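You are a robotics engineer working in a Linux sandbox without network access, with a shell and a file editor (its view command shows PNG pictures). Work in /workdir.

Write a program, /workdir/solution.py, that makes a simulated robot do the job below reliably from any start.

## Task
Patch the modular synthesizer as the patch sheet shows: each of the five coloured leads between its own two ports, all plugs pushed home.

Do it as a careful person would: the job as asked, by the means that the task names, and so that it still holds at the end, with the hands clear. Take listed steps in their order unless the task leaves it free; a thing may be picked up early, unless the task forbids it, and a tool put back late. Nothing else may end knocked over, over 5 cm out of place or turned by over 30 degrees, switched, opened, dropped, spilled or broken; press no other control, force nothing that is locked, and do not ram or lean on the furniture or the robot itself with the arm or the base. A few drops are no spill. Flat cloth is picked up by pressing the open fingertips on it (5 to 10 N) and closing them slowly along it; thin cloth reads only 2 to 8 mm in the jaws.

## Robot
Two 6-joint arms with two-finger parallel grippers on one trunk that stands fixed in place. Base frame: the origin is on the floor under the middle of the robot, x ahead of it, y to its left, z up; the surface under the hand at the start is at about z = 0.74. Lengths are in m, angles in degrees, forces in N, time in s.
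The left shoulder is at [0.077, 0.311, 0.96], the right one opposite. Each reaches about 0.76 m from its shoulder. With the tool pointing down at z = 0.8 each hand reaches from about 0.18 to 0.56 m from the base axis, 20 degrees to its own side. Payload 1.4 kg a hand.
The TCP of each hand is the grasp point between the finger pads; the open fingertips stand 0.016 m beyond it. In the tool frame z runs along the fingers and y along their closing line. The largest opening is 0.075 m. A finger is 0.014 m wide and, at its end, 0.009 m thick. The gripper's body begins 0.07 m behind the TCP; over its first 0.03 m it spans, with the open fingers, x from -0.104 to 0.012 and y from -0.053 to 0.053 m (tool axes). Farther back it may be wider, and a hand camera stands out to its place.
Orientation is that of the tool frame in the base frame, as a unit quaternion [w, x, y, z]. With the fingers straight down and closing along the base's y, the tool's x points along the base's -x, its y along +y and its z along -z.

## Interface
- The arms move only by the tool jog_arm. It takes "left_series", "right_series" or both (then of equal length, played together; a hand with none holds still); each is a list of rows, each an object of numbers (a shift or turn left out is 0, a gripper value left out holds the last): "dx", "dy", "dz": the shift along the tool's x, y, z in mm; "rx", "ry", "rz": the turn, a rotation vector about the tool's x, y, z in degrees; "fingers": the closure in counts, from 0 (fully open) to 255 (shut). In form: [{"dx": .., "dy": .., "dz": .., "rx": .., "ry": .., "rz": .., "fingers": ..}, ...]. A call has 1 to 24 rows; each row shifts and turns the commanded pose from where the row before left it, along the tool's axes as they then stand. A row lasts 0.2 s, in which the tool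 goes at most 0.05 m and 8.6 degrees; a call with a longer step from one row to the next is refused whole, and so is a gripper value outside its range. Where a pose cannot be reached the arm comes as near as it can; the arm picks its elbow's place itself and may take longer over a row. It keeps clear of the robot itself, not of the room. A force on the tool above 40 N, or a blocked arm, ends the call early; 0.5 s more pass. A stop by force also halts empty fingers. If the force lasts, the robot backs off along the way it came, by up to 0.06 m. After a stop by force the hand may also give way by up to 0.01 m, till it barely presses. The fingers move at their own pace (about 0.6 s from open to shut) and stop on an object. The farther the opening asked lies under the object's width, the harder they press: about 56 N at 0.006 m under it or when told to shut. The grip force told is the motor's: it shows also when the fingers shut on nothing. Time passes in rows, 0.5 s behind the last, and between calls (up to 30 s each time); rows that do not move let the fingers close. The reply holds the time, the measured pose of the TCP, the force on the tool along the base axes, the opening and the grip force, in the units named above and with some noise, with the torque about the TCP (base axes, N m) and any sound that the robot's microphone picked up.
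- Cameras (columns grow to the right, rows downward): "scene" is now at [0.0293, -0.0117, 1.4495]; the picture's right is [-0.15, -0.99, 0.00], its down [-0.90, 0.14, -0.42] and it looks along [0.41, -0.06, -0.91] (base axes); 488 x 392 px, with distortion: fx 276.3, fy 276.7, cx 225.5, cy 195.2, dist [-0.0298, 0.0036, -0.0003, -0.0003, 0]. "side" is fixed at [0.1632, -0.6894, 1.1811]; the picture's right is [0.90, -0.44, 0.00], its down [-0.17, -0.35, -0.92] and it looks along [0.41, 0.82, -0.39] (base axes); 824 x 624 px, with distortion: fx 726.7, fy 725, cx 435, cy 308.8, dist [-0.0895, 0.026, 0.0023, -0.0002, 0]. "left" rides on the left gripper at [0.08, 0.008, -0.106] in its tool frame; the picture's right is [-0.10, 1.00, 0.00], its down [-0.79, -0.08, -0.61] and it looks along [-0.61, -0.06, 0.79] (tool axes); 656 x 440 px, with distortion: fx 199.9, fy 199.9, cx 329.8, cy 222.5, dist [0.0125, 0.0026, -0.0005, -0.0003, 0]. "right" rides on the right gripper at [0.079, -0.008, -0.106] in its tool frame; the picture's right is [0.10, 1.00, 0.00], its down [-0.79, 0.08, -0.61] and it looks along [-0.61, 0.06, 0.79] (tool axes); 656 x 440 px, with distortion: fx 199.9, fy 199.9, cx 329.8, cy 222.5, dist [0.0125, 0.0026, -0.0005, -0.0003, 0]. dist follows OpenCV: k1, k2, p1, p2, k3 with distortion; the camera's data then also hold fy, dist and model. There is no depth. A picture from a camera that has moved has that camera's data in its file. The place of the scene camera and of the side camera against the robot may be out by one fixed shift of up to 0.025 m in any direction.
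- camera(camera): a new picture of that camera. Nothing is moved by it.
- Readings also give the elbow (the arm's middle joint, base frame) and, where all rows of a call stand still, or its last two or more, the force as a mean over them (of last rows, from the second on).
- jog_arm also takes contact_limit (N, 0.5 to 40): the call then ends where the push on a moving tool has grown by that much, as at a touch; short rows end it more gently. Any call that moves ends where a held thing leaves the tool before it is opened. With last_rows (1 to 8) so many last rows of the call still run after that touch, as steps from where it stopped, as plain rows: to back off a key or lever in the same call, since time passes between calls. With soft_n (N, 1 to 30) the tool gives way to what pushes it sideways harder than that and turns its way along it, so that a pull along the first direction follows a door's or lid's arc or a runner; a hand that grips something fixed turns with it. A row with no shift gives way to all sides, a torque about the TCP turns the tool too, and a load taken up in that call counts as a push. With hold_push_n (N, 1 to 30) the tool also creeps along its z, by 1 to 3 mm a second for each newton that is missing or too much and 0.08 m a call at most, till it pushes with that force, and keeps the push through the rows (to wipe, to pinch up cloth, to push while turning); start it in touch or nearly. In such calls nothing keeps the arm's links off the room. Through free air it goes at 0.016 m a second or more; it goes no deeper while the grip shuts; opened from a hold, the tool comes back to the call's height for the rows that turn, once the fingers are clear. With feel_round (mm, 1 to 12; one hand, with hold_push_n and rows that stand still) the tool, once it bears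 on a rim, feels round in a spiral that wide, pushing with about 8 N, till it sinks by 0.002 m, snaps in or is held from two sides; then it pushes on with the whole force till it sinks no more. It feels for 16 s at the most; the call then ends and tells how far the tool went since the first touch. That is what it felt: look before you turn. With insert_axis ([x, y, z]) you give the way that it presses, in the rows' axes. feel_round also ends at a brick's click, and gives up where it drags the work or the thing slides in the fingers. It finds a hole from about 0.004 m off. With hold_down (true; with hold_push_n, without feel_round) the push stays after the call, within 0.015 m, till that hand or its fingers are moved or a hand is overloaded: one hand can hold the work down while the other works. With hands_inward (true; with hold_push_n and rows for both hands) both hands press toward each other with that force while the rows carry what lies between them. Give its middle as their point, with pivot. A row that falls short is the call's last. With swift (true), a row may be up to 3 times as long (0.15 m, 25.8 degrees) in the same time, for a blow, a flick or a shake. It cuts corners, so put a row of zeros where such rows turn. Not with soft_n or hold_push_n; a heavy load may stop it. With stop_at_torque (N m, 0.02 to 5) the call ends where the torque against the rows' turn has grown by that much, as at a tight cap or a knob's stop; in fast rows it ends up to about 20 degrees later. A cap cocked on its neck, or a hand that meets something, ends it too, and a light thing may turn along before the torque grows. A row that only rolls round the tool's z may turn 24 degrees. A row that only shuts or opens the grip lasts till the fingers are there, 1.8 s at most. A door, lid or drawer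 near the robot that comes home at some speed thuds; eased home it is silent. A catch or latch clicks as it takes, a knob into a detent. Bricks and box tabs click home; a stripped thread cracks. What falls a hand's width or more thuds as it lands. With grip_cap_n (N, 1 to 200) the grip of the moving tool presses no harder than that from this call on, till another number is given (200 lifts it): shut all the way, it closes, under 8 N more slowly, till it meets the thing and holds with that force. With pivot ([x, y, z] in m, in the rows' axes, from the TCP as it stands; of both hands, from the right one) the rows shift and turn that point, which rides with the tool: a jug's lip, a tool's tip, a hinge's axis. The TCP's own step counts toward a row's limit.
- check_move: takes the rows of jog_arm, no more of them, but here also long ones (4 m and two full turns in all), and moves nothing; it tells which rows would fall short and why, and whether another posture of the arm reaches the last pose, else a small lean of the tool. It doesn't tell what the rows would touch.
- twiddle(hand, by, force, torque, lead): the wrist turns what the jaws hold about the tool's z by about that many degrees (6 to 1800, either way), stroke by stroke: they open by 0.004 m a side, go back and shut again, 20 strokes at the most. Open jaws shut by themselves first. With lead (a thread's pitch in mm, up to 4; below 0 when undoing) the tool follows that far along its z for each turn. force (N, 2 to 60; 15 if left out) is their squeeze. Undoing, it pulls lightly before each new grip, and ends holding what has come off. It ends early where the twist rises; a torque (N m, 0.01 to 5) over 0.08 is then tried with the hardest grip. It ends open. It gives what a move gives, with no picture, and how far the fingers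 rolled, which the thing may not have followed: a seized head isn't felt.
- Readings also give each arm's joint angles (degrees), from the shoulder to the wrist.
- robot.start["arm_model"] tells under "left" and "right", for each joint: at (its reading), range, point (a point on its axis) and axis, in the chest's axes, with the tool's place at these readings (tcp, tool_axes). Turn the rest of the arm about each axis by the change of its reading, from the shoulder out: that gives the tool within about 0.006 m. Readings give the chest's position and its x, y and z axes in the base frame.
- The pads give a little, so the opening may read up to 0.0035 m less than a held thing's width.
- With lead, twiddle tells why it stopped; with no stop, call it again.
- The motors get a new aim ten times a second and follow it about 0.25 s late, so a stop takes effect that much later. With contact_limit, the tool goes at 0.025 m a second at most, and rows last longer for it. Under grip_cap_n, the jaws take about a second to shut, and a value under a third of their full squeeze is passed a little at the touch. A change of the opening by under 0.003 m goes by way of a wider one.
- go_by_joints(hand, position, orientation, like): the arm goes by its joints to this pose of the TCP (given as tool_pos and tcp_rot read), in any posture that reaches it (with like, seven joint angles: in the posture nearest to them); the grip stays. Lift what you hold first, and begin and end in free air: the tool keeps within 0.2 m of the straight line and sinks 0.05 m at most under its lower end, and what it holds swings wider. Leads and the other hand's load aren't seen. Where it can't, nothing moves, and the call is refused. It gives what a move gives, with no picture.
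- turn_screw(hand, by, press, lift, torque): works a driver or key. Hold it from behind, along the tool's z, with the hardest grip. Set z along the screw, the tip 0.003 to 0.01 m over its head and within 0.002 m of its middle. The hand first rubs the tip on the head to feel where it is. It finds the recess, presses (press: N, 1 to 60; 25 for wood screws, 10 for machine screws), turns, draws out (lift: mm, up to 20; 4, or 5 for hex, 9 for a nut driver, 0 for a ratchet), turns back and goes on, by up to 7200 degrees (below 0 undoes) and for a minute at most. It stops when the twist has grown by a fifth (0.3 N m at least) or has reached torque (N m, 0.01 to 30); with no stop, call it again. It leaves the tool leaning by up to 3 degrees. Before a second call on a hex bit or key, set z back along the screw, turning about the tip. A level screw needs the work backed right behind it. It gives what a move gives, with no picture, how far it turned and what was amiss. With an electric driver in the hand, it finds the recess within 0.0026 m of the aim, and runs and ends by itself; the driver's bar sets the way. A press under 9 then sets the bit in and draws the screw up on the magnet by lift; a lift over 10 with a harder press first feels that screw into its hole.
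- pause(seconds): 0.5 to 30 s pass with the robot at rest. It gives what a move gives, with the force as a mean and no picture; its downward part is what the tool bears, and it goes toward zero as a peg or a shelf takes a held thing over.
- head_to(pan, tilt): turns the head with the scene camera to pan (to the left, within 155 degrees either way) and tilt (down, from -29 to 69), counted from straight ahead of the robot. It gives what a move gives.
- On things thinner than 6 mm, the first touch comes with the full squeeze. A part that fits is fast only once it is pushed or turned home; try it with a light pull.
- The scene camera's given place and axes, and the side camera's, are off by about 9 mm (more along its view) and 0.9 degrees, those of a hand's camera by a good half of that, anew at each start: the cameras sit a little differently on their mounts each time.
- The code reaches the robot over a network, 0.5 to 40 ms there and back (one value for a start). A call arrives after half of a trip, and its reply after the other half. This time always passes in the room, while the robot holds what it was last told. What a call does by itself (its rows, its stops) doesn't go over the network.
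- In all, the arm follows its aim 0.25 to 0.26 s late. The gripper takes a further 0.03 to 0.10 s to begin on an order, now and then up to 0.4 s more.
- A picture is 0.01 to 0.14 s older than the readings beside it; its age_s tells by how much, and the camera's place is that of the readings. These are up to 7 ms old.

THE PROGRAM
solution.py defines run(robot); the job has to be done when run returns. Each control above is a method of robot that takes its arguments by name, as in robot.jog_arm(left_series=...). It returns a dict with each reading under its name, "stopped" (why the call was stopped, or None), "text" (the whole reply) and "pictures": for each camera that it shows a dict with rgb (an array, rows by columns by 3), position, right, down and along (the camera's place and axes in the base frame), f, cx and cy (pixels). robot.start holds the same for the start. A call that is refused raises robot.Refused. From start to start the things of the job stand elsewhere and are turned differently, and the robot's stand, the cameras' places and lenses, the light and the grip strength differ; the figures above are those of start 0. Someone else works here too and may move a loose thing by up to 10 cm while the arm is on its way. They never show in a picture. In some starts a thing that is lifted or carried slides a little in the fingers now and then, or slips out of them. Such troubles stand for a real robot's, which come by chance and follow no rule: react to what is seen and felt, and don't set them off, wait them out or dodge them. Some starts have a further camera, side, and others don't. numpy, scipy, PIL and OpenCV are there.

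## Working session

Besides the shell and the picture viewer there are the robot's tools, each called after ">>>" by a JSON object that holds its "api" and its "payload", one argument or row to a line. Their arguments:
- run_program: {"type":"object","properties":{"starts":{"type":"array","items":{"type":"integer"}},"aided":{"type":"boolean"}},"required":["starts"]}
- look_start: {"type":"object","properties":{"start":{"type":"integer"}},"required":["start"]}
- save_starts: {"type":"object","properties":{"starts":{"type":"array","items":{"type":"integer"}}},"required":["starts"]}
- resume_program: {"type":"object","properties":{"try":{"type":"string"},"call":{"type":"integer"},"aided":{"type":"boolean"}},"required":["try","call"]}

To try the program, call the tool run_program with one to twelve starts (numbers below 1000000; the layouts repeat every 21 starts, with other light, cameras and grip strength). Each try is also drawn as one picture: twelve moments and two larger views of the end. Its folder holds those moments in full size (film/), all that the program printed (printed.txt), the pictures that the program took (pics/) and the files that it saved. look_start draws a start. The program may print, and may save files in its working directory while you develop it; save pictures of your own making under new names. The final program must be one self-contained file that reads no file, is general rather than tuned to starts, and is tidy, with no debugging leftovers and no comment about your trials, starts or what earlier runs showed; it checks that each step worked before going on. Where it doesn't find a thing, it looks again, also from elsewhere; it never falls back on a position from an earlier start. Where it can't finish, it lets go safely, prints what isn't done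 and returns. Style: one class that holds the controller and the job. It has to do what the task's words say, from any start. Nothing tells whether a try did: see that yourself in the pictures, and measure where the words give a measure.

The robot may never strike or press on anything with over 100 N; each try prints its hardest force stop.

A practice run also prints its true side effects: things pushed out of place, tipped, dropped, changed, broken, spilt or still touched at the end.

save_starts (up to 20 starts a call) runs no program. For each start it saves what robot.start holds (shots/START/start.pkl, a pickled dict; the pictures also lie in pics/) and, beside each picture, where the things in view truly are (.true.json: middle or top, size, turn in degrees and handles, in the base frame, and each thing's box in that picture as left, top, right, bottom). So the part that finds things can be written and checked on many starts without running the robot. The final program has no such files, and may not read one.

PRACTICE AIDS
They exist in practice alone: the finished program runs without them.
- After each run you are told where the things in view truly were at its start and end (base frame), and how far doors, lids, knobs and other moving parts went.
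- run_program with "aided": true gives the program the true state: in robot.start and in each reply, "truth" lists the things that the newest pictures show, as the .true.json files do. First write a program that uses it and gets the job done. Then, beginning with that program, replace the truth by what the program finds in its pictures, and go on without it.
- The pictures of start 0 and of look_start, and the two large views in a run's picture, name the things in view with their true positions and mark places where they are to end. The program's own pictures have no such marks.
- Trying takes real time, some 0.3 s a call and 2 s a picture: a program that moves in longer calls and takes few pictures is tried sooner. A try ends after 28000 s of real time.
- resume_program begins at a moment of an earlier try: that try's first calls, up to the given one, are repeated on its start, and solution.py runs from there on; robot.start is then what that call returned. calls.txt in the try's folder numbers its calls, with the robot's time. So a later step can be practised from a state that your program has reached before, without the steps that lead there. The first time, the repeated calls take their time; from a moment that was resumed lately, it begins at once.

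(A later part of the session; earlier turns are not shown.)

```bash
cd /workdir; cat src/e_look.py src/f_plug.py src/g_fetch.py
```

```text
    def picture(self, camera):
        view = make_view(self.robot.camera(camera=camera)["pictures"][camera])
        view.table = self.table.get(camera)
        return view

    def place_view(self, hand, view, reach=0.012):
        """Gives a hand's view its true pose, learning from the panel where that shows well."""
        view.pose = self.pose(hand) @ self.mount(hand)
        view.marks = self.register(view, reach) if view.pose[2, 3] > PANEL_Z + 0.028 else None
        if view.marks:
            known = self.state.copy(), self.doubt.copy()
            view.surprise = self.learn_from_panel(hand, view, view.marks)
            if view.surprise > 40:
                (self.state, self.doubt), view.marks = known, None
            view.pose = self.pose(hand) @ self.mount(hand)
        return view

    def look(self, hand):
        return self.place_view(hand, self.picture(hand))

    def watch_synth(self, hand):
        """A look that has to show the panel; if that isn't where it was, the head seeks it anew."""
        view = self.look(hand)
        if not view.marks:
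            pose, quality = self.find_synth(self.picture("scene"))
            self.forget_synth(self.head_error @ pose if quality > 0.3 else self.synth)
            if not self.place_view(hand, view, 0.025).marks:
                raise Setback("the panel is not where it was")
        return view

    def prepare(self):
        """Parks the arms, finds the synthesizer and learns how arms and cameras truly stand."""
        for hand, arm in self.arms.items():
            self.go_by_joints(hand, tool_pose(sided(hand, PARK)))
            arm.stance = stance_of(arm.command)
        for pan, tilt in HEAD_VIEWS:
            self.robot.head_to(pan=pan, tilt=tilt)
            seen, quality = self.find_synth(self.picture("scene"))
            if quality > 0.3:
                break
        else:
            raise Setback("the synthesizer is not to be seen")
        self.forget_synth(seen)
        views = {hand: [make_view(self.robot.start["pictures"][hand])] for hand in HANDS}
        for stance in SURVEY:
            self.move(fingers=OPEN, **{hand: sided(hand, stance) for hand in HANDS})
            for hand in HANDS:
                views[hand].append(self.place_view(hand, self.picture(hand), 0.025))
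        if sum(bool(view.marks) for hand in HANDS for view in views[hand][1:]) < 3:
            raise Setback("the panel's ports are not to be made out")
        self.head_error = self.synth @ np.linalg.inv(seen)
        for hand in HANDS:
            self.table[hand] = self.table_colour(views[hand][1])
            tips = self.find_fingertips(views[hand])
            if tips is not None:
                self.learn_from_fingertips(hand, views[hand][0], tips)

    # Seeing plugs

    def seek_plugs(self, view, colour, middles, axes, lying=False):
        """The best separate matches, as (score, middle, axis), among these middles and axes."""
        gy, gx = np.gradient(blur(edge_colours(view), 0.6), axis=(0, 1))
        field = np.dstack([(gx * gx - gy * gy).sum(2), 2 * (gx * gy).sum(2)])
        field = blur(field / ((gx * gx + gy * gy).sum(2, keepdims=True) + 0.02 ** 2), 0.6)
        dye = tint(view, colour, lying)
        probes = middles[:, None] + np.outer([0, 0.008], axes.mean(0))
        middles = middles[sample(dye, project(view, probes)).max(1) > 0.4]
        inner = np.array([-11, -5, 3, 9, -21, -29, -36, 19, 33])[:, None] / 1000
        shares = np.array([1, 1, 1, 1, 0.5, 0.5, 0.5, -0.5, -0.5]) / 5.5

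        def edges_at(pixels, normals):
            nx, ny = normals[..., 0], normals[..., 1]
            return (sample(field, pixels) * np.stack([nx * nx - ny * ny, 2 * nx * ny], -1)).sum(-1)
        found = []
        for axis in axes if len(middles) else ():
            fill = sample(dye, project(view, middles[:, None] + inner * axis)) @ shares
            likely = np.nonzero(fill > min(0.3, 0.6 * fill.max()))[0]
            if len(likely):
                scores = edges_at(*outline(view, middles[likely], axis[None])) @ OUTLINE_SHARES
                scores *= 0.5 + 0.5 * fill[likely]
                top = np.argsort(-scores)[:200]
                pixels, normals = outline(view, middles[likely[top]], axis[None], BARE)
                stray = edges_at(pixels, normals).clip(0) + lying * sample(dye, pixels)
                found += zip(scores[top] - 0.3 * stray.mean(axis=1), middles[likely[top]], [axis] * len(top))
        best = []
        while found and len(best) < 5:
            best.append(max(found, key=lambda match: match[0]))
            apart = np.cross([match[1] - best[-1][1] for match in found], unit(best[-1][1] - view.pose[:3, 3]))
            found = list(compress(found, np.linalg.norm(apart, axis=1) > 0.011))
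        return best

    def trace_edges(self, view, colours, dye, plug, reach):
        """The edge nearest to each point of a plug's outline: place, direction and trust."""
        pixels, normals = outline(view, plug[:3, 3], plug[:3, 2])
        steps = np.arange(-6, 6.1, 0.5)
        lines = pixels[:, None] + steps[:, None] * normals[:, None]
        along = (normals[:, ::-1] * (1, -1) * np.where(OUTLINE[:, 2:3], 0.5, 1.5))[:, None]
        profiles = sum(sample(colours, lines + k * along) for k in (-1, 0, 1)) / 3
        slopes = np.linalg.norm(np.gradient(profiles, 0.5, axis=1), axis=2)
        dyed = np.where(OUTLINE[:, 4:], 0.15 + 0.85 * sample(dye, lines - 1.5 * normals[:, None]), 0.7)
        merits = np.sqrt(slopes) * np.exp(-0.5 * (steps / reach) ** 2) * dyed
        merits[(slopes < np.roll(slopes, 1, 1)) | (slopes < np.roll(slopes, -1, 1)) | (abs(steps) > 5.6)] = 0
        rows, at = np.arange(len(pixels)), merits.argmax(1).clip(1, len(steps) - 2)
        a, b, c = (slopes[rows, at + k] for k in (-1, 0, 1))
        shift = steps[at] + 0.25 * (a - c) / np.minimum(a - 2 * b + c, -1e-9)
        trust = b / (b + 0.03) * dyed[rows, at] * (merits[rows, at] > 0) * sample(view.clear, pixels)
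        return pixels + shift.clip(-6, 6)[:, None] * normals, normals, trust

    def fit_plug(self, views, colour, guess, spread, lying=False):
        """Fits a plug's outline in these views; gives its pose and each view's share of agreeing edges.

        The spread tells how far the guess may be off: along its own x, y and z, and about its x and y.
        """
        images = [(edge_colours(view), tint(view, colour, lying)) for view in views]
        spread, x = np.r_[spread, 1e-9], np.zeros(6 + len(views))

        def posed(x):
            return guess @ nudge(np.eye(4), x[:6] * spread)

        def gaps(x):
            plug = posed(x)
            return np.array([((outline(view, plug[:3, 3], plug[:3, 2])[0] - places) * normals).sum(1) + 0.25 * swell
                             for view, swell, (places, normals, _) in zip(views, x[6:], edges)])
        for reach, slack in ((3, 2), (2, 1.2), (1.5, 0.8), (1, 0.6), (1, 0.6)):
            edges = [self.trace_edges(view, *image, posed(x), reach) for view, image in zip(views, images)]
            trust = np.array([edge[2] for edge in edges])
            slopes = np.stack([(gaps(x + 0.01 * d) - gaps(x)).ravel() * 100 for d in np.eye(len(x))], axis=1)
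            for _ in range(3):
                now = gaps(x)
                agree = trust / (1 + (now / slack) ** 2) ** 2
                weighted = slopes.T * agree.ravel() / 0.3 ** 2
                x -= np.linalg.solve(weighted @ slopes + np.eye(len(x)), weighted @ now.ravel() + x)
        return posed(x), agree @ OUTLINE_SHARES

    def refind_plug(self, views, colour, guess, reach, spread, lying=False):
        """Like fit_plug, but first seeks in the first view, as far as reach along the guess's y and z."""
        steps = np.arange(-reach, reach, 0.0005 if reach < 0.01 else 0.001)
        middles = carry(guess, grid(steps, steps, 0.0).reshape(-1, 3)[:, ::-1])
        axes = np.array([guess[:3, :3] @ turn(X, angle) @ Z for angle in (-8, -4, 0, 4, 8)])
        for _, middle, axis in self.seek_plugs(views[0], colour, middles, axes, lying)[:1]:
            return self.fit_plug(views, colour, plug_pose(middle, axis, guess[:3, 0]), spread, lying)
        return guess, np.zeros(len(views))

    def seek_hanging(self, view, colour, guess, lean):
        sight = heading(bearing(guess - view.pose[:3, 3]))
        sheet = grid(np.arange(-0.04, 0.04, 0.0012), np.arange(-0.07, 0.07, 0.0012), 0.0).reshape(-1, 3)
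        sheet = carry(plug_pose(guess, -Z, sight), sheet[:, ::-1])
        axes = np.array([turn(sight, angle) @ -Z for angle in range(-lean, lean + 1, 6)])
        return self.seek_plugs(view, colour, np.vstack([sheet + depth * sight for depth in (-0.03, 0.03)]), axes)

    def find_hanging(self, views, colour, guess):
        """A hanging plug on which two views agree, with its share of agreeing edges."""
        eyes = np.array([view.pose[:3, 3] for view in views])
        best = (None, 0)
        for first, second in product(*[view.matches for view in views]):
            rays = np.array([first[1], second[1]]) - eyes
            ends = eyes + rays * np.linalg.lstsq(rays.T * (1, -1), eyes[1] - eyes[0], rcond=None)[0][:, None]
            near = np.linalg.norm((ends[0] - guess) / (0.09, 0.09, 0.065)) < 1
            if near and np.linalg.norm(ends[0] - ends[1]) < 0.005:
                normals = unit(np.cross(rays, [first[2], second[2]]))
                level = normals[:, :2]
                lean = np.linalg.solve(level.T @ level + 0.1 * np.eye(2), level.T @ normals[:, 2])
                start = plug_pose(ends.mean(axis=0), unit(np.r_[lean, -1]), X)
                plug, shares = self.fit_plug(views, colour, start, [0.004] * 3 + [0.1] * 2)
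                if plug[2, 3] > PANEL_Z + (0.022 if self.off_synth(plug[:3, 3]) < 0.01 else -0.005):
                    best = max(best, (plug, shares.mean()), key=lambda fit: fit[1])
        return best

    def hide_fingers(self, view, hand):
        """Marks the part of a view that a hand's nearer finger covers."""
        side = np.sign(carry(np.linalg.inv(self.pose(hand)), view.pose[:3, 3])[1])
        corners = carry(self.pose(hand), [(x, side * y, z) for x, z in FINGER for y in (0.005, 0.012)])
        cv2.fillConvexPoly(view.clear, cv2.convexHull(project(view, corners).round().astype(np.int32)), 0)

    def table_colour(self, view):
        spots = sample(view.rgb, project(view, grid(np.arange(0.3, 0.45, 0.01), np.arange(-0.2, 0.2, 0.01), TABLE_Z)))
        spots = spots.reshape(-1, 3)
        shade = spots.mean(axis=1)
        return np.median(spots[shade > 0.6 * np.percentile(shade, 80)], axis=0)

    # Getting both plugs of a lead into the hands

    def find_lying(self, view, colour):
        """The plugs of a lead that this view shows lying flat on the table."""
        eye = view.pose[:3, 3]
        xs, ys = np.arange(0.16, 0.64, 0.0015), np.arange(-0.48, 0.48, 0.0015)
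        spots = grid(xs, ys, TABLE_Z + PLUG_RADIUS).reshape(-1, 3)
        spots = spots[np.linalg.norm(spots - eye, axis=1) < 0.44]
        over_panel = spots + (eye - spots) * (PANEL_Z - spots[:, 2:]) / (eye[2] - spots[:, 2:])
        spots = spots[(self.off_synth(spots) > 0) & (self.off_synth(over_panel) > 0)]
        axes = np.array([heading(angle) for angle in range(0, 360, 10)])
        fits = [self.fit_plug([view], colour, plug_pose(middle, axis), [0.0005, 0.002, 0.002, 0.1, 0.01], lying=True)
                for score, middle, axis in self.seek_plugs(view, colour, spots, axes, lying=True) if score > 0.2]
        return [(plug, share) for plug, (share,) in fits if share > 0.42]

    def room_for_fingers(self, view, spot, yaw):
        """How much lies in the way of fingertips on either side of a spot, and where each has most room."""
        along, across = np.arange(-0.05, 0.08, 0.001), np.arange(-0.08, 0.0801, 0.001)
        points = carry(frame(spot, turn(Z, yaw)), grid(along, across, 0.0))
        light = np.log(sample(view.rgb, project(view, points)) / view.table + 0.1).astype(np.float32)
        ground = cv2.medianBlur((128 + 50 * light).clip(0, 255).astype(np.uint8), 91) / 50 - 128 / 50
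        plain = cv2.erode(np.float32(~differs(light - ground, 0.15)), np.ones((5, 5))) + 0.01
        ground = blur(light * plain[..., None], 9) / blur(plain, 9)[..., None]
        taken = differs(light - ground, 0.13)[abs(along + 0.004) < 0.011].mean(axis=0)
        costs, gaps = zip(*[min((taken[(0.0075 < side * across) & (side * across < gap + 0.0105)].sum() / 13
                                 + 10 * abs(gap - 0.013), gap) for gap in np.arange(0.008, 0.0181, 0.001))
                            for side in (1, -1)])
        return sum(costs), gaps

    def crowding(self, views, stance):
        """How much of a hand in this stance lies in the synthesizer, or where all views show something bulky."""
        points = carry(tool_pose(stance), HULL)
        pixels = [project(view, points) for view in views]
        free = np.any([sample(1 - view.bulky, at) > 0.5 for view, at in zip(views, pixels)], axis=0)
        seen = np.any([sample(view.clear, at) > 0.5 for view, at in zip(views, pixels)], axis=0)
        outside = self.off_synth(points)
        in_synth = (outside < 0) & (points[:, 2] < PANEL_Z + (0.04 if self.standing else 0.01))
        return 0.1 * in_synth.sum() + 0.15 * (seen & ~free & (outside > 0.035)).sum()

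    def ways_to_pick(self, view, plug, doubt):
        """The ways in which the hands can come down on a lying plug or on its cable.

        Once a lead has given trouble, a grip that needs no hand-over is offered as well.
        """
        for turned, behind in product((0, 180), (0, BY_CABLE)):
            spot, yaw = carry(plug, -behind * Z), bearing(turn(Z, turned) @ plug[:3, 2])
            if abs(yaw) > 100:
                continue
            cost = (doubt + self.room_for_fingers(view, spot, yaw)[0] + turned / 600 + 9 * behind
                    + 0.4 * sum(np.linalg.norm(spot - tried) < 0.02 for tried in self.tried))
            direct = [LEAN_BACK] if self.tried and turned and not behind else []
            pitches = direct + ([8, 20, 32, -10, -25] if behind else [20, 32, 8, -10, -25])
            for hand in HANDS:
                stances = (astride(spot + 0.01 * Z, yaw, pitch) for pitch in pitches)
                stances = (stance for stance in stances
                           if all(self.reaches(hand, shifted(stance, (-0.005, 0, up))) for up in (-0.012, 0.095)))
                for stance in islice(stances, 1 + len(direct)):
                    awkward = -0.25 if stance[4] in direct else max(abs(stance[4] - 14) - 6, 0) / 70
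                    yield SimpleNamespace(hand=hand, plug=plug, turned=turned, behind=behind, stance=stance,
                                          cost=cost + awkward - 0.3 * SIDE[hand] * spot[1])

    def choose_plug(self, colour):
        """Looks over the table until it finds an end of this lead that is easy to get at."""
        views, ways = [], []
        for stance in OVERVIEWS:
            self.move(fingers=OPEN, **{hand: sided(hand, stance) for hand in HANDS})
            for hand in HANDS:
                view = self.watch_synth(hand) if stance == OVERVIEWS[0] else self.look(hand)
                view.bulky = bulky_parts(view)
                views.append(view)
                for plug, share in self.find_lying(view, colour):
                    ways += self.ways_to_pick(view, plug, 2 * max(0.58 - share, 0))
            costs = [way.cost + self.crowding(views, way.stance) for way in ways]
            if ways and min(costs) < 0.3 + 0.03 * len(views):
                break
        if not ways:
            raise Setback(f"no {colour} plug is to be seen within reach")
        return ways[np.argmin(costs)]

    def pick_up(self, colour):
        """Takes one end of a lead from the table, from above."""
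        way = self.choose_plug(colour)
        hand, (yaw, pitch) = way.hand, way.stance[3:]
        self.tried.append(carry(way.plug, -way.behind * Z))
        over = (way.plug[:3, 3] - 0.01 * heading(yaw))[:2]
        self.move(**{OTHER[hand]: sided(OTHER[hand], PARK)})
        self.move(fingers=AJAR, **{hand: [[*over, 0.92, yaw, pitch], [*over, 0.85, yaw, pitch]]})
        view = self.look(hand)
        plug, (share,) = self.refind_plug([view], colour, way.plug, 0.012,
                                          [0.0007, 0.002, 0.002, 0.1, 0.01], lying=True)
        if share < 0.38:
            raise Setback(f"the {colour} plug is no longer where it lay")
        spot, yaw = carry(plug, -way.behind * Z), bearing(turn(Z, way.turned) @ plug[:3, 2])
        left, right = self.room_for_fingers(view, spot, yaw)[1]
        stance = astride(spot + (left - right) / 2 * heading(yaw + 90), yaw, pitch)
        self.move(pace=0.6, fingers=round(SHUT * (1 - (left + right) / 0.075)), **{hand: shifted(stance, 0.03 * Z)})
        self.settle(hand)
        self.move(pace=0.06, **{hand: shifted(stance, 0.002 * Z)})
        if self.pose(hand)[2, 3] > plug[2, 3] + 0.019:
            raise Setback(f"something lies under the fingers beside the {colour} plug")
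        if not self.grasp(hand, plug):
            raise Setback(f"the {hand} hand missed the {colour} plug")

    def lifted(self, hand, stances):
        """Stances for a hand from which a lead dangles: lower if it holds the cable, not the plug."""
        return sided(hand, stances) - self.arms[hand].held.by_cable * np.array([0, 0, BY_CABLE, 0, 0])

    def hang_up(self, hand):
        """Lifts a held plug so that the lead's other plug dangles before the robot; tells about where."""
        arm, side = self.arms[hand], SIDE[hand]
        x, y, z, yaw, pitch, _ = arm.stance
        if arm.held.slant < 0:
            route = [[x - 0.02, y, 1.0, yaw / 2, 50],
                     *self.lifted(hand, [[0.40, y * side, 1.17, -20, 75], LIFT_LYING])]
            place = (0.372, 0.014 * side, 0.855)
        elif arm.held.slant > 85:
            route = [[x - 0.02, y, 1.0, yaw / 2, 35],
                     *self.lifted(hand, [[0.38, y * side, 1.14, -20, 40], LIFT_REVERSED])]
            place = (0.385, 0.015 * side, 0.868)
        else:
            route = list(self.lifted(hand, LIFT_UPRIGHT[1:]))
            place = (0.368, 0.02 * side, 0.818)
        clear = [x, y, max(z, 0.9 if pitch > 45 else 0.82), yaw, pitch]
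        self.move(pace=0.6, **{hand: [clear, *(stance for stance in route[:-1] if stance[2] > z), route[-1]]})
        return np.array(place)

    def take_hanging(self, hand, colour):
        """Takes a lead's dangling end; where that fails, lifts it clear of whatever it may have caught on."""
        holder = OTHER[hand]
        for _ in range(2):
            if self.stalk(hand, colour, self.hang_up(holder)):
                return
            x, y, z, yaw, pitch, _ = self.arms[holder].stance
            self.move(**{hand: sided(hand, STAND_BACK[-1])})
            self.move(pace=0.3, **{holder: [x, y, z + 0.1, yaw, min(pitch + 35, 85)]})
            self.wait(8)
        self.put_down(holder)
        raise Setback(f"the dangling {colour} plug was not caught")

    def stalk(self, hand, colour, place):
        """Seeks a plug that dangles near this place and grasps it from the side; tells whether that worked."""
        side, window = SIDE[hand], place + 0.025 * Z
        views, last, blind, failures, yaws = [], None, 0, 0, CATCH_YAWS
        self.wait(3)
        for tries, (before, above, yaw, pitch) in enumerate(GLANCES * 3):
            self.move(fingers=WIDE, **{hand: [*place - before * heading(yaw * side) + above * Z, yaw * side, pitch]})
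            views.append(self.look(hand))
            views[-1].matches = self.seek_hanging(views[-1], colour, window, 42 if tries > 2 or self.kinked else 12)
            plug, share = self.find_hanging(views[-2:], colour, window) if len(views) > 1 else (None, 0)
            again = share > 0.3 and last is not None and np.linalg.norm(plug[:3, 3] - last[:3, 3]) < 0.004
            last, blind = plug, (blind + 1) * (plug is None)
            if share > 0.42 or again:
                stance = self.way_to_catch(hand, colour, plug[:3, 3], plug[:3, 2], yaws)
                if stance is None:
                    views = [] if self.rehang(hand, colour, plug, place) else views
                elif self.catch(hand, colour, plug, stance, min(0.004 + 0.0005 * tries, 0.006)):
                    return True
                else:
                    yaws = sorted(yaws, key=lambda yaw: yaw * side == stance[3])
                failures += 1
            if blind > 5 or failures > 4:
                break
        return False

    def way_to_catch(self, hand, colour, middle, axis, yaws=CATCH_YAWS):
        """A stance, if there is any, in which the fingers stand round a dangling plug at the right slant.

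        For a plug that hangs crooked the hand leans farther, to keep its body off the kinked cable.
        """
        slant, least = self.slant_for(hand, colour), np.interp(np.degrees(np.arccos(-axis[2])), (14, 26), (53, 62))
        for yaw in SIDE[hand] * np.array(yaws):
            ahead, aside, up = axis @ turn(Z, yaw)
            lean, roll = np.degrees([np.arcsin(ahead), np.arctan2(aside, -up)])
            pitch = np.clip(slant + (lean if abs(lean) > 10 else 0.6 * lean), least, least + 16)
            stance = self.around(middle, yaw, pitch, roll if abs(roll) > 8 else 0)
            if 55 < pitch - lean < 70 and all(
                    self.reaches(hand, shifted(stance, -back * heading(yaw))) for back in (0, 0.05)):
                return stance
        return None

    def rehang(self, hand, colour, plug, place):
        """Shifts and turns the other hand so that an awkwardly dangling plug comes within this hand's means."""
        holder = OTHER[hand]
        before = self.arms[holder].stance
        middle = np.r_[place[:2], max(place[2], plug[2, 3])]
        angles = SIDE[holder] * np.array(sorted(range(-70, 71, 10), key=abs))
        for margin, pitch, angle in product((10, 0), (27, 45, 60), angles):
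            stance = [*middle + turn(Z, angle) @ (before[:3] - plug[:3, 3]), before[3] + angle, max(before[4], pitch)]
            if self.reaches(holder, stance) and all(
                    self.way_to_catch(hand, colour, middle, turn(Z, angle + off) @ plug[:3, 2]) is not None
                    for off in {-margin, margin}):
                self.move(pace=0.15, **{holder: stance})
                self.wait(4)
                return True
        return False

    def catch(self, hand, colour, plug, stance, within):
        """Closes in on a dangling plug and grasps it if it hangs still; tells whether that worked."""
        ahead = heading(stance[3])
        back = shifted(stance, -0.055 * ahead)
        self.move(pace=0.7, **{hand: [back, stance]})
        near, (share,) = self.refind_plug([self.look(hand)], colour, plug_pose(plug[:3, 3], plug[:3, 2], ahead),
                                          0.008, [0.0015, 0.002, 0.002, 0.03, 0.01])
        if share > 0.3 and np.linalg.norm(near[:3, 3] - plug[:3, 3]) < within:
            self.arms[hand].stance = self.around(near[:3, 3], *stance[3:])
            if self.settle(hand) < 0.005 and self.grasp(hand, near):
                return True
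            self.release(hand, WIDE)
        self.move(**{hand: back})
        return False

    def around(self, middle, *angles):
        """The stance in which the fingers stand round a plug that has this middle."""
        return in_full([*middle - carry(tool_pose([0, 0, 0, *angles]), GRIP), *angles])

    def slant_for(self, hand, colour):
        """The lean at which a hand is to hold its plug; a far port needs more of it."""
        hole = self.hole(PATCH[colour][HANDS.index(hand)])
        for slant in range(SLANT, SLANT + 10, 2):
            if self.reaches(hand, self.around(hole + 0.01 * Z, PANEL_YAW * SIDE[hand], slant - 2)):
                break
        return slant

    def spread(self):
        """Brings both hands down side by side, keeping the cable taut and so out of the fingers."""
        lower, upper = sorted(HANDS, key=lambda hand: self.arms[hand].stance[2])
        if self.arms[upper].stance[2] > 1.0:
            self.move(pace=0.6, **{upper: sided(upper, SPREAD_HOLDER), lower: sided(lower, SPREAD_TAKER)})
        self.move(pace=0.6, **{hand: sided(hand, INSPECT) for hand in HANDS})
        self.kinked = True

    def let_dangle(self, hand):
        """Gives up a grip that won't do for plugging in, while the other hand keeps the lead."""
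        if self.arms[hand].held.slant < 0:
            self.move(pace=0.6, **{hand: self.lifted(hand, HAND_DOWN), OTHER[hand]: sided(OTHER[hand], LIFT_UPRIGHT)})
            self.release(hand, WIDE)
            self.move(**{hand: sided(hand, STAND_BACK)})
            self.wait(11)
        else:
            self.spread()
            self.release(hand, WIDE)
            self.draw_back(hand)

    def put_down(self, hand):
        """Lays a dangling lead on the table, drawing it sideways so that it doesn't kink."""
        if not self.arms[OTHER[hand]].held:
            self.move(**{OTHER[hand]: sided(OTHER[hand], PARK)})
        self.move(pace=0.5, **{hand: sided(hand, PUT_DOWN)})
        self.tried.append(np.r_[self.arms[hand].stance[:2], TABLE_Z + PLUG_RADIUS])
        self.release(hand)
        self.move(**{hand: shifted(self.arms[hand].stance, (-0.02, 0, 0.12))})

    def inspect(self, colour):
        """Measures how both plugs sit in the fingers, each seen from its own hand and from the other."""
        self.spread()
        views = {hand: self.watch_synth(hand) for hand in HANDS}
        for hand in HANDS:
            own, other = views[hand], views[OTHER[hand]]
            own.pose, own.clear[:] = self.pose(hand) @ self.mount(hand), 1
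            self.hide_fingers(other, hand)
            self.measure_held(hand, colour, [own, other], 0.1)

    def measure_held(self, hand, colour, views, tilt):
        """Fits a held plug near its last place in the fingers, or farther off if that fits clearly better."""
        arm = self.arms[hand]
        guess = self.pose(hand) @ arm.held.pose
        plug, shares = self.fit_plug(views, colour, guess, [0.001, 0.001, 0.001, 0.02, 0.2 * tilt])
        slid, better = self.refind_plug(views, colour, guess, 0.009, [0.03 * tilt + 0.0005, 0.002, 0.002, 0.05, tilt])
        if better.mean() > max(shares.mean() + 0.04, 0.28) and better.min() > 0.25:
            plug, shares = slid, better
        if shares[0] > 0.2:
            arm.held = held_as(np.linalg.inv(self.pose(hand)) @ plug)
```

```bash
cd /workdir; cat mk.sh lg.sh lw.sh; cat e14.py; cat e19.py
```

```text
cd /workdir; cat src/[a-y]_*.py tools/devhead.py $1 > solution.py; python -m py_compile solution.py
for d in /workdir/runs/$1*; do echo "# $(basename $d)"; grep -v "${2:-look\|settle\|press\|==}" $d/log.txt | sed 's/, array([^)]*)//g; s/ t [0-9.]*//; s/out of reach, approached as far as the arm can://; s/np.float64//g; s/\[ /[/g' | cut -c1-${4:-120} | tr '\n' '|' | tr -s ' ' | cut -c1-${3:-1800}; echo; tail -1 $d/printed.txt | cut -c1-200; done
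# sh lw.sh RUN_startN fromPattern [maxchars] [grep-out]
sed -n "/$2/,\$p" /workdir/runs/$1/log.txt | grep -v "${4:-look\|settle\|press}" | sed 's/np.float64//g; s/\[ */[/g; s/== advance [a-z]* /==/; s/\.\([] ]\)/\1/g; s/_left_/L/; s/_right_/R/; s/ tilt / t/g;s/ moved / m/; s/ err / /' | cut -c1-110 | tr '\n' '|' | tr -s ' ' | cut -c1-${3:-2500}; echo
def run(robot):
    import traceback
    try:
        s=Dev(Spy(robot)); s.robot.most=10; s.most_setbacks=10; s.work()
    except Exception as e: log(traceback.format_exc()[-500:] if not isinstance(e,SystemError) else 'ABORT')
    print(len(s.home),s.robot.time)
class Faulty(Dev):
    """normal job, but the check is made to use all its stances, and one plug is struck off once"""
    looks=0; struck=False
    def setup(s):
        k=int(abs(s.robot.start['pictures']['scene']['rgb'].astype(int).sum())); s.victim=[p for c in PATCH for p in PATCH[c]][k%10]; s.kind=(k//10)%2
    def rise(s,v,col,port):
        r=Dev.rise(s,v,col,port); s.seen.setdefault(port,[]).append('-' if r is None else f'{1000*r:.0f}')
        if port==s.victim and not s.struck: return None if r is None else 0.0035
        return r
    def check_plugs(s):
        s.seen={}; Dev.check_plugs(s); s.struck=True; log('RISES',s.victim,' | '.join(' '.join(v) for v in s.seen.values()))
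def run(robot):
    import traceback
    try:
        s=Faulty(Spy(robot)); s.setup(); s.robot.most=10; s.most_setbacks=12; s.work()
    except Exception as e: log(traceback.format_exc()[-500:] if not isinstance(e,SystemError) else 'ABORT')
    print(len(s.home),s.robot.time)
```

```bash
cd /workdir; cp -r src src_043; cat tools/rep.py; cat tools/devhead.py; grep -h -i "stop" runs/043_start*/log.txt | sed 's/[0-9.]\+/N/g' | cut -c1-110 | sort | uniq -c | sort -rn | head -12
```

```text
def rep(p,*pairs):
    p='/workdir/'+p; s=open(p).read()
    for a,b in pairs:
        assert s.count(a)==1,(p,a,s.count(a)); s=s.replace(a,b)
    open(p,'w').write(s)
def between(p,a,b,new):
    p='/workdir/'+p; s=open(p).read(); i=s.index(a); j=s.index(b,i+1) if b else len(s); open(p,'w').write(s[:i]+new+s[j:])

import pickle
np.set_printoptions(precision=4,suppress=True,linewidth=200)
LOG=open('log.txt','w')
def log(*a): print(*a,file=LOG,flush=True)
class Spy:
    def __init__(s,robot): s.r=robot; s.start=robot.start; s.Refused=robot.Refused; s.calls=0; s.time=0; s.most=2; s.cut=130
    def __getattr__(s,n):
        f=getattr(s.r,n)
        def g(**k):
            r=f(**k); s.calls+=1; s.last=r; s.time=r.get('time',s.time)
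            if r.get('stopped'):
                b='was blocked' in r['stopped']; log('  block' if b else '  STOP',s.calls,r['stopped'][11:30] if b else r['stopped'][:150]); s.stops=s.__dict__.get('stops',0)+(not b)
                if s.stops>=s.most: raise SystemError('stops')
            if n!='camera':
              for l in r['text'].split('\n'):
                if l and not l.startswith(('time','left_','right_','chest','head ','stops so','truth','stopped in')) and 'joints allow' not in l: log('  >',s.calls,l[:s.cut])
            return r
        return g
class Dev(Patcher):
    aim=np.zeros(3); n=0; tag=''; truth=None; synth_true=None
    def picture(s,cam):
        v=Patcher.picture(s,cam); r=s.robot.last; P=dict(r['pictures'][cam]); s.truth=P['truth']=r.get('truth')
        for t in s.truth or []:
            if t['name']=='modular synthesizer': s.synth_true=frame([*t['centre'][:2],PANEL_Z],turn(Z,t['yaw']+90))
        s.name=f"{s.n:03d}_{cam}_{s.tag or s.robot.calls}"; s.n+=1; P['synth_true']=s.synth_true; P['call']=s.robot.calls; s.P=P
        cv2.imwrite(s.name+'.png',P['rgb'][...,::-1]); s.dump(); return v
    def dump(s):
        P={k:v for k,v in s.P.items() if k!='rgb'}; P['ctl']=s.ctl(); pickle.dump(P,open(s.name+'.pkl','wb'))
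    def ctl(s): return {k:v for k,v in s.__dict__.items() if k not in('robot','texture','P','truth')}
    def place_view(s,h,v,*a):
        T0=np.linalg.inv(s.synth)@s.pose(h); v=Patcher.place_view(s,h,v,*a); t=twist_between(T0,np.linalg.inv(s.synth)@s.pose(h))
        log('  look',s.name,len(v.marks.points) if v.marks else None,round(float(getattr(v,'surprise',-1)),1),(t[:3]*1000).round(1)); s.dump(); return v
    def plugs(s,col):
        M=s.synth@np.linalg.inv(s.synth_true) if s.synth_true is not None else np.eye(4); out=[]
        for t in s.truth:
            if t['name']==col+' plug':
                a=np.radians(t['tilt']); out.append((carry(M,t['centre']),M[:3,:3]@(heading(t['yaw']+90)*np.sin(a)-Z*np.cos(a))))
        return out
    def snap(s,cam,tag):
        s.tag=tag
        try: v=s.look(cam) if cam in HANDS else s.picture(cam)
        except s.robot.Refused: v=None
        s.tag=''; return v
    def settle(s,h,*a):
        e=lambda: ((s.pose(h)[:3,3]-s.arms[h].stance[:3])*1000).round(1); a0=e(); c=s.robot.calls; r=Patcher.settle(s,h,*a); log('  settle',h,a0,'->',e(),s.robot.calls-c); return r
    def err(s,col,P,ref=None):
        pl=s.plugs(col) if s.truth else []
        if not pl or P is None: return '-'
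        c,a=min(pl,key=lambda p:np.linalg.norm(p[0]-P[:3,3])); f=heading(bearing(P[:3,0] if abs(P[2,2])>.6 else P[:3,2]))
        return f"{((P[:3,3]-c)*1000@np.c_[f,np.cross(Z,f),Z]).round(1)} tilt {np.degrees(np.arccos(np.clip(-P[2,2],-1,1))):.0f}/{np.degrees(np.arccos(np.clip(-a[2],-1,1))):.0f}"
    def find_lying(s,v,col):
        r=Patcher.find_lying(s,v,col); log('lying',s.name,[(s.err(col,p),round(float(q),2)) for p,q in r]); return r
    def choose_plug(s,col):
        r=Patcher.choose_plug(s,col); log('chosen',r.hand,r.turned,r.behind,r.stance[4],round(float(r.cost),2),(r.plug[:2,3]*1000).round(),round(bearing(r.plug[:3,2]))); return r
    def advance(s,col):
        s.mark('advance '+col)
        try: Patcher.advance(s,col)
        except Setback as e:
            log('SETBACK',s.robot.calls,e); s.snap('side','setback'); s.snap('scene','setback'); s.setbacks=s.__dict__.get('setbacks',0)+1
            if s.setbacks>=s.most_setbacks: raise SystemError('setbacks')
            raise
    most_setbacks=3
    def refind_plug(s,views,col,guess,*a,**k):
        P,q=Patcher.refind_plug(s,views,col,guess,*a,**k); log('refind',s.name,q.round(2),'moved',round(1000*np.linalg.norm(P[:3,3]-guess[:3,3]),1),'err',s.err(col,P)); return P,q
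    def find_hanging(s,views,col,guess):
        P,q=Patcher.find_hanging(s,views,col,guess); log('hanging',s.name,round(float(q),2),None if P is None else ((P[:3,3]-guess)*1000).round(),'err',s.err(col,P)); return P,q
    def grasp(s,h,P):
        r=Patcher.grasp(s,h,P); a=s.arms[h]; log('grasp',h,a.width,*(((a.held.pose[:3,3]*1000).round(1),round(a.held.slant,1)) if r else ('MISSED',))); return r
    def measure_held(s,h,*a):
        Patcher.measure_held(s,h,*a); a=s.arms[h]; log('held',h,(a.held.pose[:3,3]*1000).round(1),round(a.held.slant,1))
    def rehang(s,*a):
        r=Patcher.rehang(s,*a); log('rehang',r,s.arms[OTHER[a[0]]].stance.round(2)); return r
    def catch(s,h,col,plug,st,w):
        if abs(st[3])!=52 or st[5] or abs(st[4]-61)>8: log('catch',st[3:].round())
        return Patcher.catch(s,h,col,plug,st,w)
    def draw_back(s,h):
        Patcher.draw_back(s,h); log('  drawn',h,s.arms[h].force.round())
    def patch(s,col):
        if s.is_patched(col): return
        Patcher.patch(s,col); s.snap('side','done'+col)
    def check_plugs(s):
        s.mark('check'); Patcher.check_plugs(s); log('checked',len(s.home))
    def press(s,h,yaw,*F):
        r=Patcher.press(s,h,yaw,*F); log('  press',F[-1],((s.pin_tip(h)-s.aim)*1000@turn(Z,yaw)).round(1)); return r
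    def find_hole(s,h,hole,yaw):
        s.aim=hole; s.pecks=0; r=Patcher.find_hole(s,h,hole,yaw); log('hole',h,r,s.pecks); return r
    def set_down(s,h,p,yaw):
        r=Patcher.set_down(s,h,p,yaw); s.pecks+=1; log('  peck',((p-s.aim)*1000@turn(Z,yaw))[:2].round(1),((r-s.aim)*1000@turn(Z,yaw)).round(1)); return r
    def plug_in(s,h,col,port):
        Patcher.plug_in(s,h,col,port); log('plugged',col,h)
    def mark(s,tag): log('==',tag,s.robot.calls,s.robot.time); pickle.dump(s.ctl(),open(f'ctl_{s.robot.calls}.pkl','wb'))
def resume(robot,path):
    s=Dev.__new__(Dev); s.__dict__.update(pickle.load(open('/workdir/runs/'+path,'rb'))); s.robot=Spy(robot); s.texture=draw_panel(); s.n=100
    s.robot.calls=int(path.split('_')[-1][:-4]); return s
     13   STOP N stopped in row N (right hand): the force on the tool passed its limit at N N (the readings are from a
     12 SETBACK N an arm was stopped on its way
      2   STOP N stopped in row N (left hand): the held thing left the tool; the commanded pose is now the measured on
      1   STOP N stopped in row N (left hand): the force on the tool passed its limit at N N (the readings are from af
```

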